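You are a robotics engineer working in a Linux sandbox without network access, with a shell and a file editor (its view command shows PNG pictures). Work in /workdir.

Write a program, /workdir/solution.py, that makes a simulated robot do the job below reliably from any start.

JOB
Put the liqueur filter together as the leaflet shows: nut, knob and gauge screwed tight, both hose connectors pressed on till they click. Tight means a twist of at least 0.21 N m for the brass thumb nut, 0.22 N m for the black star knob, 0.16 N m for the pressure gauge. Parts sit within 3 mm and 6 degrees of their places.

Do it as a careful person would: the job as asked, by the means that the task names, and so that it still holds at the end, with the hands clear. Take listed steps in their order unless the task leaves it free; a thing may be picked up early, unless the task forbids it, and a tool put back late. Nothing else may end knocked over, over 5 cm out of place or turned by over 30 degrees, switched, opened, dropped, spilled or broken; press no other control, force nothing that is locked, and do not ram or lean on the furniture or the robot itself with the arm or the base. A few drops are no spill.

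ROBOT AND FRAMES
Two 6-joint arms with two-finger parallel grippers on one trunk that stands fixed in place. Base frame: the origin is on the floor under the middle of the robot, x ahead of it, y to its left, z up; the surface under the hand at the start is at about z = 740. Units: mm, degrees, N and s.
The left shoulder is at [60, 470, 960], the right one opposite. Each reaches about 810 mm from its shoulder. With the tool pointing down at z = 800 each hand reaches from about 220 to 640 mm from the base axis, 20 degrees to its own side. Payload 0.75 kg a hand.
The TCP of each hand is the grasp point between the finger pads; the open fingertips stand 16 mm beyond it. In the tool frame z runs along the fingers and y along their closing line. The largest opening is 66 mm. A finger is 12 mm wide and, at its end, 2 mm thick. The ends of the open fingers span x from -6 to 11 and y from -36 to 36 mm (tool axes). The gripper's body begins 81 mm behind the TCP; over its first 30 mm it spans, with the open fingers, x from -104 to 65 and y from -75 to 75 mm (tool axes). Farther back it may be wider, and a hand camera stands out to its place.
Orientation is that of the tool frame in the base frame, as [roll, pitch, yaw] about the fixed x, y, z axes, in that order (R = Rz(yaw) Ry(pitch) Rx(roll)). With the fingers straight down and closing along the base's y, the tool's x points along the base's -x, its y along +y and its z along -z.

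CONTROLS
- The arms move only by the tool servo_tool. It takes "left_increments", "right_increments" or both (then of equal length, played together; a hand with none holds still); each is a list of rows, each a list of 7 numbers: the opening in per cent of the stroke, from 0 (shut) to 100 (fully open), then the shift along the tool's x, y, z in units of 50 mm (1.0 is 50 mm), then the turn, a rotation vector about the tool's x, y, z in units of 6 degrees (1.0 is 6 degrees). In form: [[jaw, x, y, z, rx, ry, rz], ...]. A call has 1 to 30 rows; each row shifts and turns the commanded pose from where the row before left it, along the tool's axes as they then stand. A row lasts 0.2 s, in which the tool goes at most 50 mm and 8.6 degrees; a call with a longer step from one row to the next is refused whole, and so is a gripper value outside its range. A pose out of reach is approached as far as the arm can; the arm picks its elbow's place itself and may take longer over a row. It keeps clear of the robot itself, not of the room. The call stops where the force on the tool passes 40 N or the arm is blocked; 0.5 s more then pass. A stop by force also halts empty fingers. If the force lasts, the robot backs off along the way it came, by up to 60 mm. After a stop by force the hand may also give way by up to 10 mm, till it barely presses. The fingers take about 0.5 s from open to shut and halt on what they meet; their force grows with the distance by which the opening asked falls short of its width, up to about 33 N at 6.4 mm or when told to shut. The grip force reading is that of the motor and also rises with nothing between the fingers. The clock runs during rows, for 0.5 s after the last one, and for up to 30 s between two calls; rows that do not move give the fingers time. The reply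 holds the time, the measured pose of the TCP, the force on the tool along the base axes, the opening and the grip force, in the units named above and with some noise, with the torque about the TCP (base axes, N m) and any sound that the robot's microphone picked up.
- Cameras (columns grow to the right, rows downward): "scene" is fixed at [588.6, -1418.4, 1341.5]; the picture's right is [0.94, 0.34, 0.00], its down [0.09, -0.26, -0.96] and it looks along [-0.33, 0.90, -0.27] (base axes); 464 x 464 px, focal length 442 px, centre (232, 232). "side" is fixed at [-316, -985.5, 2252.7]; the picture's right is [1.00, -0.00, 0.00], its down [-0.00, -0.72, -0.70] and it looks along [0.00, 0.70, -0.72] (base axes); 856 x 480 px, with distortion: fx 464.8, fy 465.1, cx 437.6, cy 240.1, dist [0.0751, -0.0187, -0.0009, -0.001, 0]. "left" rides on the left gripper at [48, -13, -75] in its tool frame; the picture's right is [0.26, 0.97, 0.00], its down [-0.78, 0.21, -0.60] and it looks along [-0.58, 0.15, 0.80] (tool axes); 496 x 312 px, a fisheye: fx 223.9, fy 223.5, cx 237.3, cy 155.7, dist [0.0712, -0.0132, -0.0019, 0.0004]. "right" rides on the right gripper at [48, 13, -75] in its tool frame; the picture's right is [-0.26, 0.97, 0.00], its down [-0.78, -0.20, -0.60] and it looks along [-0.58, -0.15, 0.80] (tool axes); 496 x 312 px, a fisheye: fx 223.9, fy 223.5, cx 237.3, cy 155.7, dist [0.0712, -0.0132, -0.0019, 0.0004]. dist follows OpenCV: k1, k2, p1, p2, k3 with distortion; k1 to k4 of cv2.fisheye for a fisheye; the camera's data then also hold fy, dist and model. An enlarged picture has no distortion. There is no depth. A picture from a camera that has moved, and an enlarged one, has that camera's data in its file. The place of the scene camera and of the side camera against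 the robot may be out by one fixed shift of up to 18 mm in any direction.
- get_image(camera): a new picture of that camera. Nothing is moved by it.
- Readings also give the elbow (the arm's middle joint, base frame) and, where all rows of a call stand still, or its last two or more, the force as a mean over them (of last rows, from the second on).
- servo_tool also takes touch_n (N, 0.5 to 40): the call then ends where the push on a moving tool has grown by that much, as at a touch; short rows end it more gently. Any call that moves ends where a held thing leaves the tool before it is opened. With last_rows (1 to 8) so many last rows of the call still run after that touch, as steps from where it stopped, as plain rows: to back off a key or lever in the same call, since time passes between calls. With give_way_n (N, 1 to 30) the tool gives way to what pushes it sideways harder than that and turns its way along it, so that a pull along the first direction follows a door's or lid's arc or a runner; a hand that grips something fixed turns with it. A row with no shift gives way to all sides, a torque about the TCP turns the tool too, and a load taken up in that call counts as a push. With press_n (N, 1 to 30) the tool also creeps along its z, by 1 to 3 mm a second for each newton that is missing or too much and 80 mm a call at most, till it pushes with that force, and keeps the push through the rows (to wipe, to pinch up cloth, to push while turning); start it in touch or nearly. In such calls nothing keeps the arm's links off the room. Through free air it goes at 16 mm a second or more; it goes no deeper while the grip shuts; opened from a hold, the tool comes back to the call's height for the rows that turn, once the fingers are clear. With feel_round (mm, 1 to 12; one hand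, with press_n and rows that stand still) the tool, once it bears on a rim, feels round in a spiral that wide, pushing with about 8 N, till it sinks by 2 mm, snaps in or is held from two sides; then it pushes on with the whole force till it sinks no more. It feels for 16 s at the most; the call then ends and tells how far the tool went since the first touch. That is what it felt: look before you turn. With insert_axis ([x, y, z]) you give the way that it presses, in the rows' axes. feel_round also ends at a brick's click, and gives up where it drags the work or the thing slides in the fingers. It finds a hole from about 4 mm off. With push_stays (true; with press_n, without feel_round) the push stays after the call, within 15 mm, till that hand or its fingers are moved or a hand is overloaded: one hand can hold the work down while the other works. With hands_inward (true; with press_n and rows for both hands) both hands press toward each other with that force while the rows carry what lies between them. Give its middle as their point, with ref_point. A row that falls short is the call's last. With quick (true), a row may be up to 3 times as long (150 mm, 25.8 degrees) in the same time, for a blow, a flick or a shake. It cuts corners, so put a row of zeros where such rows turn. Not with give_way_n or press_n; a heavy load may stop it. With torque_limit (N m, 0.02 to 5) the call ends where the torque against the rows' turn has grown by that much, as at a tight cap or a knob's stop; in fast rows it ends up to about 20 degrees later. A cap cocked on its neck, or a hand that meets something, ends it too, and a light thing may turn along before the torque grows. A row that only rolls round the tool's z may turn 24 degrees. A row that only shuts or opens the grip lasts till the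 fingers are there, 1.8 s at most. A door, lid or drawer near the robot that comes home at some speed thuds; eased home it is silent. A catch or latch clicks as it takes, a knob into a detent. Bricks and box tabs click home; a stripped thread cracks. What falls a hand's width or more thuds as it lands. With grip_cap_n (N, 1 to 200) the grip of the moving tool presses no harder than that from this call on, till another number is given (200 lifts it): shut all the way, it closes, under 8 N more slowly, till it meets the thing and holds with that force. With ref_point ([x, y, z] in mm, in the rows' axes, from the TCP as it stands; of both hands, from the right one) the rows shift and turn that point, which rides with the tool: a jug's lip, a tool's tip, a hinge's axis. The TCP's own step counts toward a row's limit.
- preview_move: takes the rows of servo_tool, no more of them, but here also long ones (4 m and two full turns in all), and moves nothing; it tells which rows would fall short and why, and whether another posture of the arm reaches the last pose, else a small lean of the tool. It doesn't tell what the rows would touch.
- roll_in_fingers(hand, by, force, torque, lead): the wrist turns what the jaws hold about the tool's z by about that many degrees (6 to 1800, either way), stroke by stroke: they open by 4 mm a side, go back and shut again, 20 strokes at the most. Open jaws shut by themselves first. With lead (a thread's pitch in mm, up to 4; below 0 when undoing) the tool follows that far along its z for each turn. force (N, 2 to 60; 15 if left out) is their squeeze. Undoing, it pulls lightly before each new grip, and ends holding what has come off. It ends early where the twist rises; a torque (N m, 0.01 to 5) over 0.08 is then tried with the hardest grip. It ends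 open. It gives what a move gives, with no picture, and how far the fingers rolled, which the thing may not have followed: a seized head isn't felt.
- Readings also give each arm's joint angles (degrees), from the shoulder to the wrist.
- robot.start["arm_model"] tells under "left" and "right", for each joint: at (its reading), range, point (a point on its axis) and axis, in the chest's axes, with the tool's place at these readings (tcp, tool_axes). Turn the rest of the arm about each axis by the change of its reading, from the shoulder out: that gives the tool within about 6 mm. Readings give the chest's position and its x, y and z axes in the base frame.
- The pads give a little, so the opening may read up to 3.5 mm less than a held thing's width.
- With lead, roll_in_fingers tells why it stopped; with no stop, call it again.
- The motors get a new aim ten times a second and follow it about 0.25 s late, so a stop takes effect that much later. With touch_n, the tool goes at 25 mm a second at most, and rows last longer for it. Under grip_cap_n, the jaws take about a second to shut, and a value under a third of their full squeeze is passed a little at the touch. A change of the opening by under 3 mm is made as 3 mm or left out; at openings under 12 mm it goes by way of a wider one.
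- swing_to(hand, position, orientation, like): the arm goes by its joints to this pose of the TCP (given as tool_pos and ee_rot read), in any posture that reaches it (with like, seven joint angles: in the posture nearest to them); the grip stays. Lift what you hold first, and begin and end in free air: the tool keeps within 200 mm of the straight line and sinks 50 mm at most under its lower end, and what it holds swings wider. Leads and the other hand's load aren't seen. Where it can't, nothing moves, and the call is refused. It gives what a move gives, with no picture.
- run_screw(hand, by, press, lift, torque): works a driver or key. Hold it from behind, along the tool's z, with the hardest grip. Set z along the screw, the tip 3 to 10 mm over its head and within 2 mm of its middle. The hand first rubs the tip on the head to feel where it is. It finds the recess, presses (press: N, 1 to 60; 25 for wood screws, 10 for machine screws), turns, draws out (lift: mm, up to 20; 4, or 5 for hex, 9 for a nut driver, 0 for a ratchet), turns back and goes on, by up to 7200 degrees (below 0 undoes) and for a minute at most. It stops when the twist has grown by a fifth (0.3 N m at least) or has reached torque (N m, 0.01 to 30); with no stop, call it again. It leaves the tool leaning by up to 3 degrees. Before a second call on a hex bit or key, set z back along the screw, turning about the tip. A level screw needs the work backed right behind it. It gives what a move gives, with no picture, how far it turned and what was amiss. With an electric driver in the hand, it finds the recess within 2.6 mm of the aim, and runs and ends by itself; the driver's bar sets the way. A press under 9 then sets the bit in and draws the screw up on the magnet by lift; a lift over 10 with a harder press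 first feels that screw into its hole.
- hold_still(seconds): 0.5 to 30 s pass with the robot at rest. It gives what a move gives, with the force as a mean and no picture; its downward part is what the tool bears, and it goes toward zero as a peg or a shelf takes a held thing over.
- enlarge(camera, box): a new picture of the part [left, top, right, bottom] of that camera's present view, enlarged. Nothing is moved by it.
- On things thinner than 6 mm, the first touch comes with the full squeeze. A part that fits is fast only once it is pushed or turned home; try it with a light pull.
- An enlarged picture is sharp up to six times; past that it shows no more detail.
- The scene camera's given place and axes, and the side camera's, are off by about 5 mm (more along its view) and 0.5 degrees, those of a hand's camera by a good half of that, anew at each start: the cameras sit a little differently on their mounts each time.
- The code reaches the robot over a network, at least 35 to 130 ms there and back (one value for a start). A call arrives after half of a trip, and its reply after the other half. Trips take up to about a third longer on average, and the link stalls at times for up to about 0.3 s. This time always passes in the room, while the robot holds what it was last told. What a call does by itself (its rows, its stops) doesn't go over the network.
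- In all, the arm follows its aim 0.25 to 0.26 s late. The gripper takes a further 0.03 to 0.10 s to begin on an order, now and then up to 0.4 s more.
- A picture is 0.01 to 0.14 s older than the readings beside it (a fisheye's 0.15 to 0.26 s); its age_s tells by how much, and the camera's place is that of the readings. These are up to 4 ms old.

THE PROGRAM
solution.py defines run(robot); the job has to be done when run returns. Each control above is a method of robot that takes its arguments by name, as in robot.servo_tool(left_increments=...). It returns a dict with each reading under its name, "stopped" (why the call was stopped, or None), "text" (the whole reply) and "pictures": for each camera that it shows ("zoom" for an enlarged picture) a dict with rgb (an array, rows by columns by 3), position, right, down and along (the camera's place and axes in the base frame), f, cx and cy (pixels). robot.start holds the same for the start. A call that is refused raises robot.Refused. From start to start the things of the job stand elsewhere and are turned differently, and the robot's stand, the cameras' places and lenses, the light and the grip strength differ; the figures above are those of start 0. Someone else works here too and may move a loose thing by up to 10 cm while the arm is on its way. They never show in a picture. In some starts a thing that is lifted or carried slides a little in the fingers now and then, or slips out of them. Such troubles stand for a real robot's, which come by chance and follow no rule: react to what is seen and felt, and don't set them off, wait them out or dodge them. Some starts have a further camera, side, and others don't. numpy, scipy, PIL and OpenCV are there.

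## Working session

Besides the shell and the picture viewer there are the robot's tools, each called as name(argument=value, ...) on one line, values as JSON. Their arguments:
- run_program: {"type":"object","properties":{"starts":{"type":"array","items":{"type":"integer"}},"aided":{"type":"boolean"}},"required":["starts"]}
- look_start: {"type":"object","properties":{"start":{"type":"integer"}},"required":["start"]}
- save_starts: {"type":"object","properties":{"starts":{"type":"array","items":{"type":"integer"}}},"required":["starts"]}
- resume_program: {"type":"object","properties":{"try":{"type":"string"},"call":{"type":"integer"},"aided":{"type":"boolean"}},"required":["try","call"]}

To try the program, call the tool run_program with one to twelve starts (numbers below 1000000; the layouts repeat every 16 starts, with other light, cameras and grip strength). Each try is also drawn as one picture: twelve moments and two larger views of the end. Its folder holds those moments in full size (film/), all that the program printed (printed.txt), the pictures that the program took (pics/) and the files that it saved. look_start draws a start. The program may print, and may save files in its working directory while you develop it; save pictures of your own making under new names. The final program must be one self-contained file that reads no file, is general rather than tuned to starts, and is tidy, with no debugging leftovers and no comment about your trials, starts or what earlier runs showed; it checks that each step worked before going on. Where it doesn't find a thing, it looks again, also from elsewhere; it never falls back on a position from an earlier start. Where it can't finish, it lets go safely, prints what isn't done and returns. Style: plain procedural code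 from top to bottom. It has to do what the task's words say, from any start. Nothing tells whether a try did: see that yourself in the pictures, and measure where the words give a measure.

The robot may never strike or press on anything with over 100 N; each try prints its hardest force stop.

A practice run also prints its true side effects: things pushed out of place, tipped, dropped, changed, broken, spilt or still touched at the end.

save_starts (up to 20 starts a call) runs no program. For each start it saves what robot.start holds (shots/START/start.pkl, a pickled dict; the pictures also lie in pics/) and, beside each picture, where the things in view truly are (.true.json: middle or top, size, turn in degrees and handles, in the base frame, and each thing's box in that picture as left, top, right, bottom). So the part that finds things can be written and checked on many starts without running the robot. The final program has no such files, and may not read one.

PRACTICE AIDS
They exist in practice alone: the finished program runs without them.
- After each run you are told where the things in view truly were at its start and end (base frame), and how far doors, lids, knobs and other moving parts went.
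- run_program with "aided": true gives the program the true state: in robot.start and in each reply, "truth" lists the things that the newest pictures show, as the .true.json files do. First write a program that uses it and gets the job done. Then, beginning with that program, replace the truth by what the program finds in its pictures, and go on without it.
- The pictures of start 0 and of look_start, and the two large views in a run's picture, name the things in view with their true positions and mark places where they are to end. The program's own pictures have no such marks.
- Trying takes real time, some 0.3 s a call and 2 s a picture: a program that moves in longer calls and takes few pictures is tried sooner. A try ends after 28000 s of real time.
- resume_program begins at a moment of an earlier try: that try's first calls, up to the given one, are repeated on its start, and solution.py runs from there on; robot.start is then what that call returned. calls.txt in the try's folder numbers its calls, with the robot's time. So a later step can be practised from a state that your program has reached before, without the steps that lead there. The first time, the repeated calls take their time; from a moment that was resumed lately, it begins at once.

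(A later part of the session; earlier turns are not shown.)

```bash
cd /workdir && wc -l dev/src/*.py
```

```text
  225 dev/src/s1_core.py
  128 dev/src/s2_motion.py
  223 dev/src/s3_vision.py
  201 dev/src/s4_base.py
   74 dev/src/s5_parts.py
  304 dev/src/s6_plan.py
  285 dev/src/s7_find.py
  218 dev/src/s8_carry.py
  368 dev/src/s9_fit.py
 2026 total
```

```bash
cd /workdir && cat dev/src/s1_core.py dev/src/s2_motion.py
```

```text
"""Puts the liqueur filter together: ring, discs and pads, nut, bell, knob, gauge, hose connectors."""
from types import SimpleNamespace as Bag

import cv2
import numpy as np
from scipy.spatial.transform import Rotation

HANDS = ("left", "right")
UP = np.array([0.0, 0.0, 1.0])
STROKE = 66.0
UPPER_ARM, ELBOW_BEND, FOREARM, HAND_LENGTH = 305.94, 11.31, 300.0, 199.8
JOINT_LOW = np.array([-170.0, -100.0, 23.0, -135.0, 14.0, -170.0])
JOINT_HIGH = np.array([170.0, 67.0, 170.0, 135.0, 122.0, 170.0])
FRICTION = np.array([0.27, 0.65, 0.38, 0.12, 0.1, 0.3])
STIFFNESS = np.array([2.0, 4.3, 3.8, 0.8, 1.45, 0.3])

# Sections (x from, x to, y from, y to, z) through a finger, y counted outward from its pad.
FINGER = [[(-3.5, 7.5, 0, 2, 16), (-27, 30, 0, 20, -47)], [(-27, 30, 0, 20, -47), (-20, 22, 0, 22, -81)]]

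TABLE = 740.0
PLATE, BOSS, SHOULDER, ROD_TOP = 24.0, 32.0, 117.0, 158.0
NIPPLE = {"red": (-66.0, -28.0), "blue": (66.0, -28.0)}
STUD = (65.9, 31.9)
BASE_PLACES = [(430, 0), (430, 130), (430, -130)]
STEEL = np.array([0.99, 0.99, 1.02])

S = Bag()


class Trouble(Exception):
    """A step did not work."""


# ---------------------------------------------------------------- geometry

def length(v):
    return np.linalg.norm(v, axis=-1)


def unit(v):
    v = np.asarray(v, float)
    return v / (length(v)[..., None] + 1e-12)


def from_rotvec(degrees):
    return cv2.Rodrigues(np.radians(np.asarray(degrees, float)))[0]


def to_rotvec(R):
    return Rotation.from_matrix(R).as_rotvec(degrees=True)


def plane_turn(degrees, i, j):
    c, s = np.cos(np.radians(degrees)), np.sin(np.radians(degrees))
    R = np.zeros(np.shape(c) + (3, 3))
    R[..., i, i], R[..., j, j], R[..., i, j], R[..., j, i], R[..., 3 - i - j, 3 - i - j] = c, c, -s, s, 1
    return R


def about_y(degrees):
    return plane_turn(degrees, 2, 0)


def about_z(degrees):
    return plane_turn(degrees, 0, 1)


def angle(a, b):
    return np.degrees(np.arctan2(length(np.cross(a, b)), np.dot(a, b)))


def bearing(v):
    return np.degrees(np.arctan2(v[..., 1], v[..., 0]))


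def wrap(degrees):
    return (degrees + 180.0) % 360.0 - 180.0


def swing(a, b):
    """The shortest rotation that takes direction a to direction b."""
    axis = np.cross(a, b)
    if length(axis) < 1e-9:
        axis = np.cross(a, [0.3, 0.5, 0.8])
    return from_rotvec(unit(axis) * angle(a, b))


def pose(R, p):
    T = np.zeros(np.broadcast_shapes(np.shape(R)[:-2], np.shape(p)[:-1]) + (4, 4))
    T[..., :3, :3], T[..., :3, 3], T[..., 3, 3] = R, p, 1
    return T


def upright(p):
    return pose(np.eye(3), p)


def inverse(T):
    R = T[..., :3, :3].swapaxes(-1, -2)
    return pose(R, -(R @ T[..., :3, 3:])[..., 0])


def carry(T, points):
    points = np.asarray(points, float)
    return points @ T[..., :3, :3].swapaxes(-1, -2) + (T[..., None, :3, 3] if T.ndim > 2 and points.ndim > 1 else T[..., :3, 3])


def shifted(T, by):
    return pose(T[..., :3, :3], T[..., :3, 3] + by)


def backed(T, by):
    """A tool pose drawn back along the fingers."""
    return shifted(T, -by * T[..., :3, 2])


def turned(T, R, centre):
    return pose(R @ T[:3, :3], centre + R @ (T[:3, 3] - centre))


def between(A, B, share):
    R = A[:3, :3] @ from_rotvec(share * to_rotvec(A[:3, :3].T @ B[:3, :3]))
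    return pose(R, A[:3, 3] + share * (B[:3, 3] - A[:3, 3]))


def gap(A, B):
    """Distance and angle between two poses."""
    return length(A[:3, 3] - B[:3, 3]), np.degrees(np.arccos(np.clip(((A[:3, :3] * B[:3, :3]).sum() - 1) / 2, -1, 1)))


def pointing(heading, lean):
    """Tool axes with the camera behind the fingers, which lean towards the heading."""
    return about_z(heading) @ about_y(180.0 - lean)


def circle(radius, z, count):
    a = np.linspace(0, 2 * np.pi, int(count), endpoint=False)
    return np.c_[radius * np.cos(a), radius * np.sin(a), 0 * a + z]


# ---------------------------------------------------------------- the arms

def forward(arm, q):
    R = about_z(-arm.side * q[..., 0]) @ about_y(q[..., 1])
    p = arm.shoulder + R @ [60.0, 0.0, 300.0]
    R = R @ about_y(q[..., 2])
    p = p + FOREARM * R[..., 2]
    R = R @ about_z(-arm.side * q[..., 3]) @ about_y(q[..., 4]) @ about_z(-arm.side * q[..., 5])
    return pose(R, p + HAND_LENGTH * R[..., 2])


def backward(arm, T):
    """Joint angles for a tool pose; a wrist out of reach gives an elbow angle below its limit."""
    d = T[..., :3, 3] - HAND_LENGTH * T[..., :3, 2] - arm.shoulder
    far = length(d)
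    slope = np.degrees(np.arctan2(length(d[..., :2]), d[..., 2]))
    upper, fore = (np.degrees(np.arccos(np.clip((a * a + far * far - b * b) / (2 * a * far), -1, 1)))
                   for a, b in ((UPPER_ARM, FOREARM), (FOREARM, UPPER_ARM)))
    q2 = slope - upper - ELBOW_BEND
    q3 = slope + fore - q2 - np.maximum(0.0, far - UPPER_ARM - FOREARM)
    M = (about_z(bearing(d)) @ about_y(slope + fore)).swapaxes(-1, -2) @ T[..., :3, :3]
    return np.stack([-arm.side * bearing(d), q2, q3, -arm.side * bearing(M[..., 2]),
                     np.degrees(np.arccos(np.clip(M[..., 2, 2], -1, 1))), -arm.side * bearing(M[..., 2, :] * [-1, 1, 0])], -1)


def joints_for(arm, T):
    """What the joints read when the tool truly is at T."""
    q = backward(arm, T) - arm.fix[:6]
    q[..., 5] = wrap(q[..., 5])
    return q


def slack(q):
    """Degrees left to the nearest joint limit."""
    return np.minimum(q - JOINT_LOW, JOINT_HIGH - q).min(-1)


def strain(q):
    """How awkward a posture is: without end beyond the joints' limits."""
    near = np.stack([(42 - q[..., 2]) / 12, (30 - q[..., 4]) / 10, (q[..., 4] - 108) / 10, (abs(q[..., 3]) - 30) / 70,
                     (abs(q[..., 5]) - 60) / 150, (abs(q[..., 5]) - 155) / 10], -1)
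    return np.where(slack(q) > 0, (np.maximum(near, 0) ** 2).sum(-1), np.inf)


def read_pose(reply, name):
    return pose(Rotation.from_euler("xyz", reply[name + "_ee_rot"], degrees=True).as_matrix(), reply[name + "_tool_pos"])


def take_readings(reply):
    S.reply = reply
    S.clicks += any(sound in str(reply.get("heard")) for sound in ("snap", "click"))
    for arm in S.arms:
        arm.read = read_pose(reply, arm.name)
        arm.q = backward(arm, arm.read)
        arm.width = reply[arm.name + "_width"]
        arm.force = np.array(reply.get(arm.name + "_mean force") or reply[arm.name + "_force"])
        arm.torque = np.array(reply[arm.name + "_wrist_torque"])


def other(arm):
    return S.arms[arm is S.arms[0]]


def tool(arm):
    return forward(arm, arm.q + arm.fix[:6])


def camera_pose(picture):
    u, _, vt = np.linalg.svd(np.array([picture["right"], picture["down"], picture["along"]]).T)
    return pose(u @ vt, picture["position"])


def begin(robot):
    S.robot, S.arms, S.stack, S.bell_on, S.base, S.boards, S.parts = robot, [], 0.0, False, None, [], list_parts()
    S.back, S.clicks, S.busy = np.full(GRID.shape[1], 610.0), 0, None
    for name, side in zip(HANDS, (1, -1)):
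        shoulder = np.add(robot.start["chest position"], robot.start["arm_model"][name]["point"][1])
        S.arms.append(Bag(name=name, side=side, shoulder=shoulder, fix=np.zeros(12), seat=np.zeros(3), seat_doubt=3.0,
                          jaw=STROKE, held=None, clamp=0.0, bias=np.zeros(6), drag=np.zeros(6), tint=np.ones(3, np.float32)))
    take_readings(robot.start)
    for arm in S.arms:
        arm.aim = arm.read.copy()
        arm.mount = inverse(arm.read) @ camera_pose(robot.start["pictures"][arm.name])
        arm.lens = lens_of(robot.start["pictures"][arm.name])
        arm.open_view = develop(arm, robot.start["pictures"][arm.name])
# ---------------------------------------------------------------- moving

def forget_lead(arm):
    arm.aim, arm.bias, arm.drag = arm.read.copy(), np.zeros(6), np.zeros(6)


def send(arm, aims, **options):
    """Plays aims (poses as the motors read them), one to a row. Tells why it stopped early, if it did."""
    for first in range(0, len(aims), 30):
        rows = []
        for T in aims[first:first + 30]:
            step = inverse(arm.aim) @ T
            rows.append([float(v) for v in (100 * arm.jaw / STROKE, *(step[:3, 3] / 50), *(to_rotvec(step[:3, :3]) / 6))])
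            arm.aim = T
        take_readings(S.robot.servo_tool(**{arm.name + "_increments": rows}, **options))
        if S.reply["stopped"]:
            forget_lead(arm)
        if arm.held and (arm.width < 0.6 * arm.clamp or "left the tool" in str(S.reply["stopped"])):
            arm.held.T, arm.held.near, arm.held = None, tool(arm)[:3, 3], None
            raise Trouble("it slipped out of the fingers")
        if S.reply["stopped"]:
            return S.reply["stopped"]
    return None


def in_rows(start, aims, pace):
    """Cuts a chain of aims into rows of at most pace millimetres, and a turn to match."""
    rows = []
    for T in aims:
        far, wide = gap(start, T)
        count = int(max(far / pace, wide / min(8.0, 1.5 + pace / 3))) + 1
        rows += [between(start, T, (k + 1) / count) for k in range(count)]
        start = T
    return rows


def follow(arm, joints, pace=40.0, rest=2, free=True, **options):
    """Goes through a chain of joint readings. Each joint is led by as much as its friction holds it back."""
    start = last = arm.q
    aims, run = [], np.zeros(6)
    for q in joints:
        run = np.where((q - last) * run < 0, 0, run) + q - last
        arm.drag = np.clip(arm.drag + (q - last) / 0.06, -1, 1)
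        aims.append(forward(arm, q + arm.bias + FRICTION * arm.drag))
        last = q
    stopped = send(arm, in_rows(arm.aim, aims, pace) + aims[-1:] * rest, **options)
    if free and stopped:
        raise Trouble("the arm was stopped on its way")
    if free:
        lead = backward(arm, arm.aim) - arm.q
        slid = (abs(run) > 0.3) & ((abs(arm.q - start) > 0.15) | (abs(run) > 3))
        arm.drag = np.where(slid, np.sign(run), np.clip((lead - arm.bias) / FRICTION, -1, 1))
        arm.bias = np.clip(lead - FRICTION * arm.drag, -4, 4)
    return stopped


def straight(arm, start, goal, pace):
    return [joints_for(arm, T) for T in in_rows(start, [goal], 0.9 * pace)]


def glide(arm, goal, pace=25.0, **options):
    """A straight move of the tool to a true pose."""
    joints = straight(arm, tool(arm), goal, pace)
    if min(min((q - JOINT_LOW).min(), (JOINT_HIGH - q).min()) for q in joints[len(joints) // 2:]) < -3:
        raise Trouble("a pose is out of reach")
    return follow(arm, joints, pace, **options)


def wrist_step(arm, point, miss, axis):
    """Turns of the two easy-going wrist joints that shift a point of the hand by about miss, as seen along an axis."""
    q = arm.q + arm.fix[:6]
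    here = carry(forward(arm, q), point)
    across = np.eye(3) - 0.9 * np.outer(axis, axis)
    J = across @ np.array([carry(forward(arm, q + 0.1 * np.eye(6)[j]), point) - here for j in (3, 4)]).T / 0.1
    return np.linalg.solve(J.T @ J + 0.2 * np.eye(2), J.T @ across @ miss)


def settle(arm, goal, within=0.6, point=(0, 0, 10), high=2.0, axis=None):
    """Brings a point of the hand to its goal: by the whole arm while far off, then across an axis by the wrist alone."""
    axis = goal[:3, 2] if axis is None else axis
    for k in range(7):
        miss = carry(goal, point) - carry(tool(arm), point)
        along, across = abs(miss @ axis), length(np.cross(miss, axis))
        if k < 3 and (along > high or across > 3.0 or gap(goal, tool(arm))[1] > 1.8):
            follow(arm, [joints_for(arm, goal)], rest=2)
        elif across > within:
            q = backward(arm, arm.aim)
            q[3:5] += 0.85 * wrist_step(arm, point, miss, axis)
            send(arm, [forward(arm, q)] * 2)
        else:
            return


def as_read(arm, direction):
    """The direction in which the aim has to go for the tool truly to go the given way."""
    return unit(forward(arm, joints_for(arm, shifted(tool(arm), direction)))[:3, 3] - arm.read[:3, 3])


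def creep(arm, by, pace=1.5, **options):
    """A short, plain shift of the aim, which disturbs the hand's line least."""
    way, count = as_read(arm, unit(by)) * length(by), int(length(by) / pace) + 1
    return send(arm, [shifted(arm.aim, way * (k + 1) / count) for k in range(count)], **options)


def bear(arm, down, share=0.75):
    """One step towards a plain downward push of that many newtons, without any shove or twist."""
    J = np.array([twist_between(arm.read, forward(arm, arm.q + 0.01 * joint)) / 0.01 for joint in np.eye(6)])
    excess = np.r_[arm.torque, np.degrees(arm.force - down * UP) / 1000]
    aim = forward(arm, backward(arm, arm.aim) + share * np.clip(J @ excess / STIFFNESS, -5, 5))
    return send(arm, in_rows(arm.aim, [aim], 5) + [aim] * 3)


def relax(arm):
    for _ in range(4):
        if length(arm.force) > 4 or length(arm.torque) > 0.2:
            bear(arm, 0.0, 0.9)
    forget_lead(arm)


def feel_for_hole(arm):
    axis = [float(v) for v in arm.aim[:3, :3].T @ as_read(arm, -UP)]
    if not send(arm, [arm.aim] * 3, press_n=8, feel_round=5, insert_axis=axis):
        relax(arm)


def set_jaw(arm, width, rows=3, **options):
    arm.jaw = float(np.clip(width, 0.0, STROKE))
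    return send(arm, [arm.aim] * rows, **options)
```

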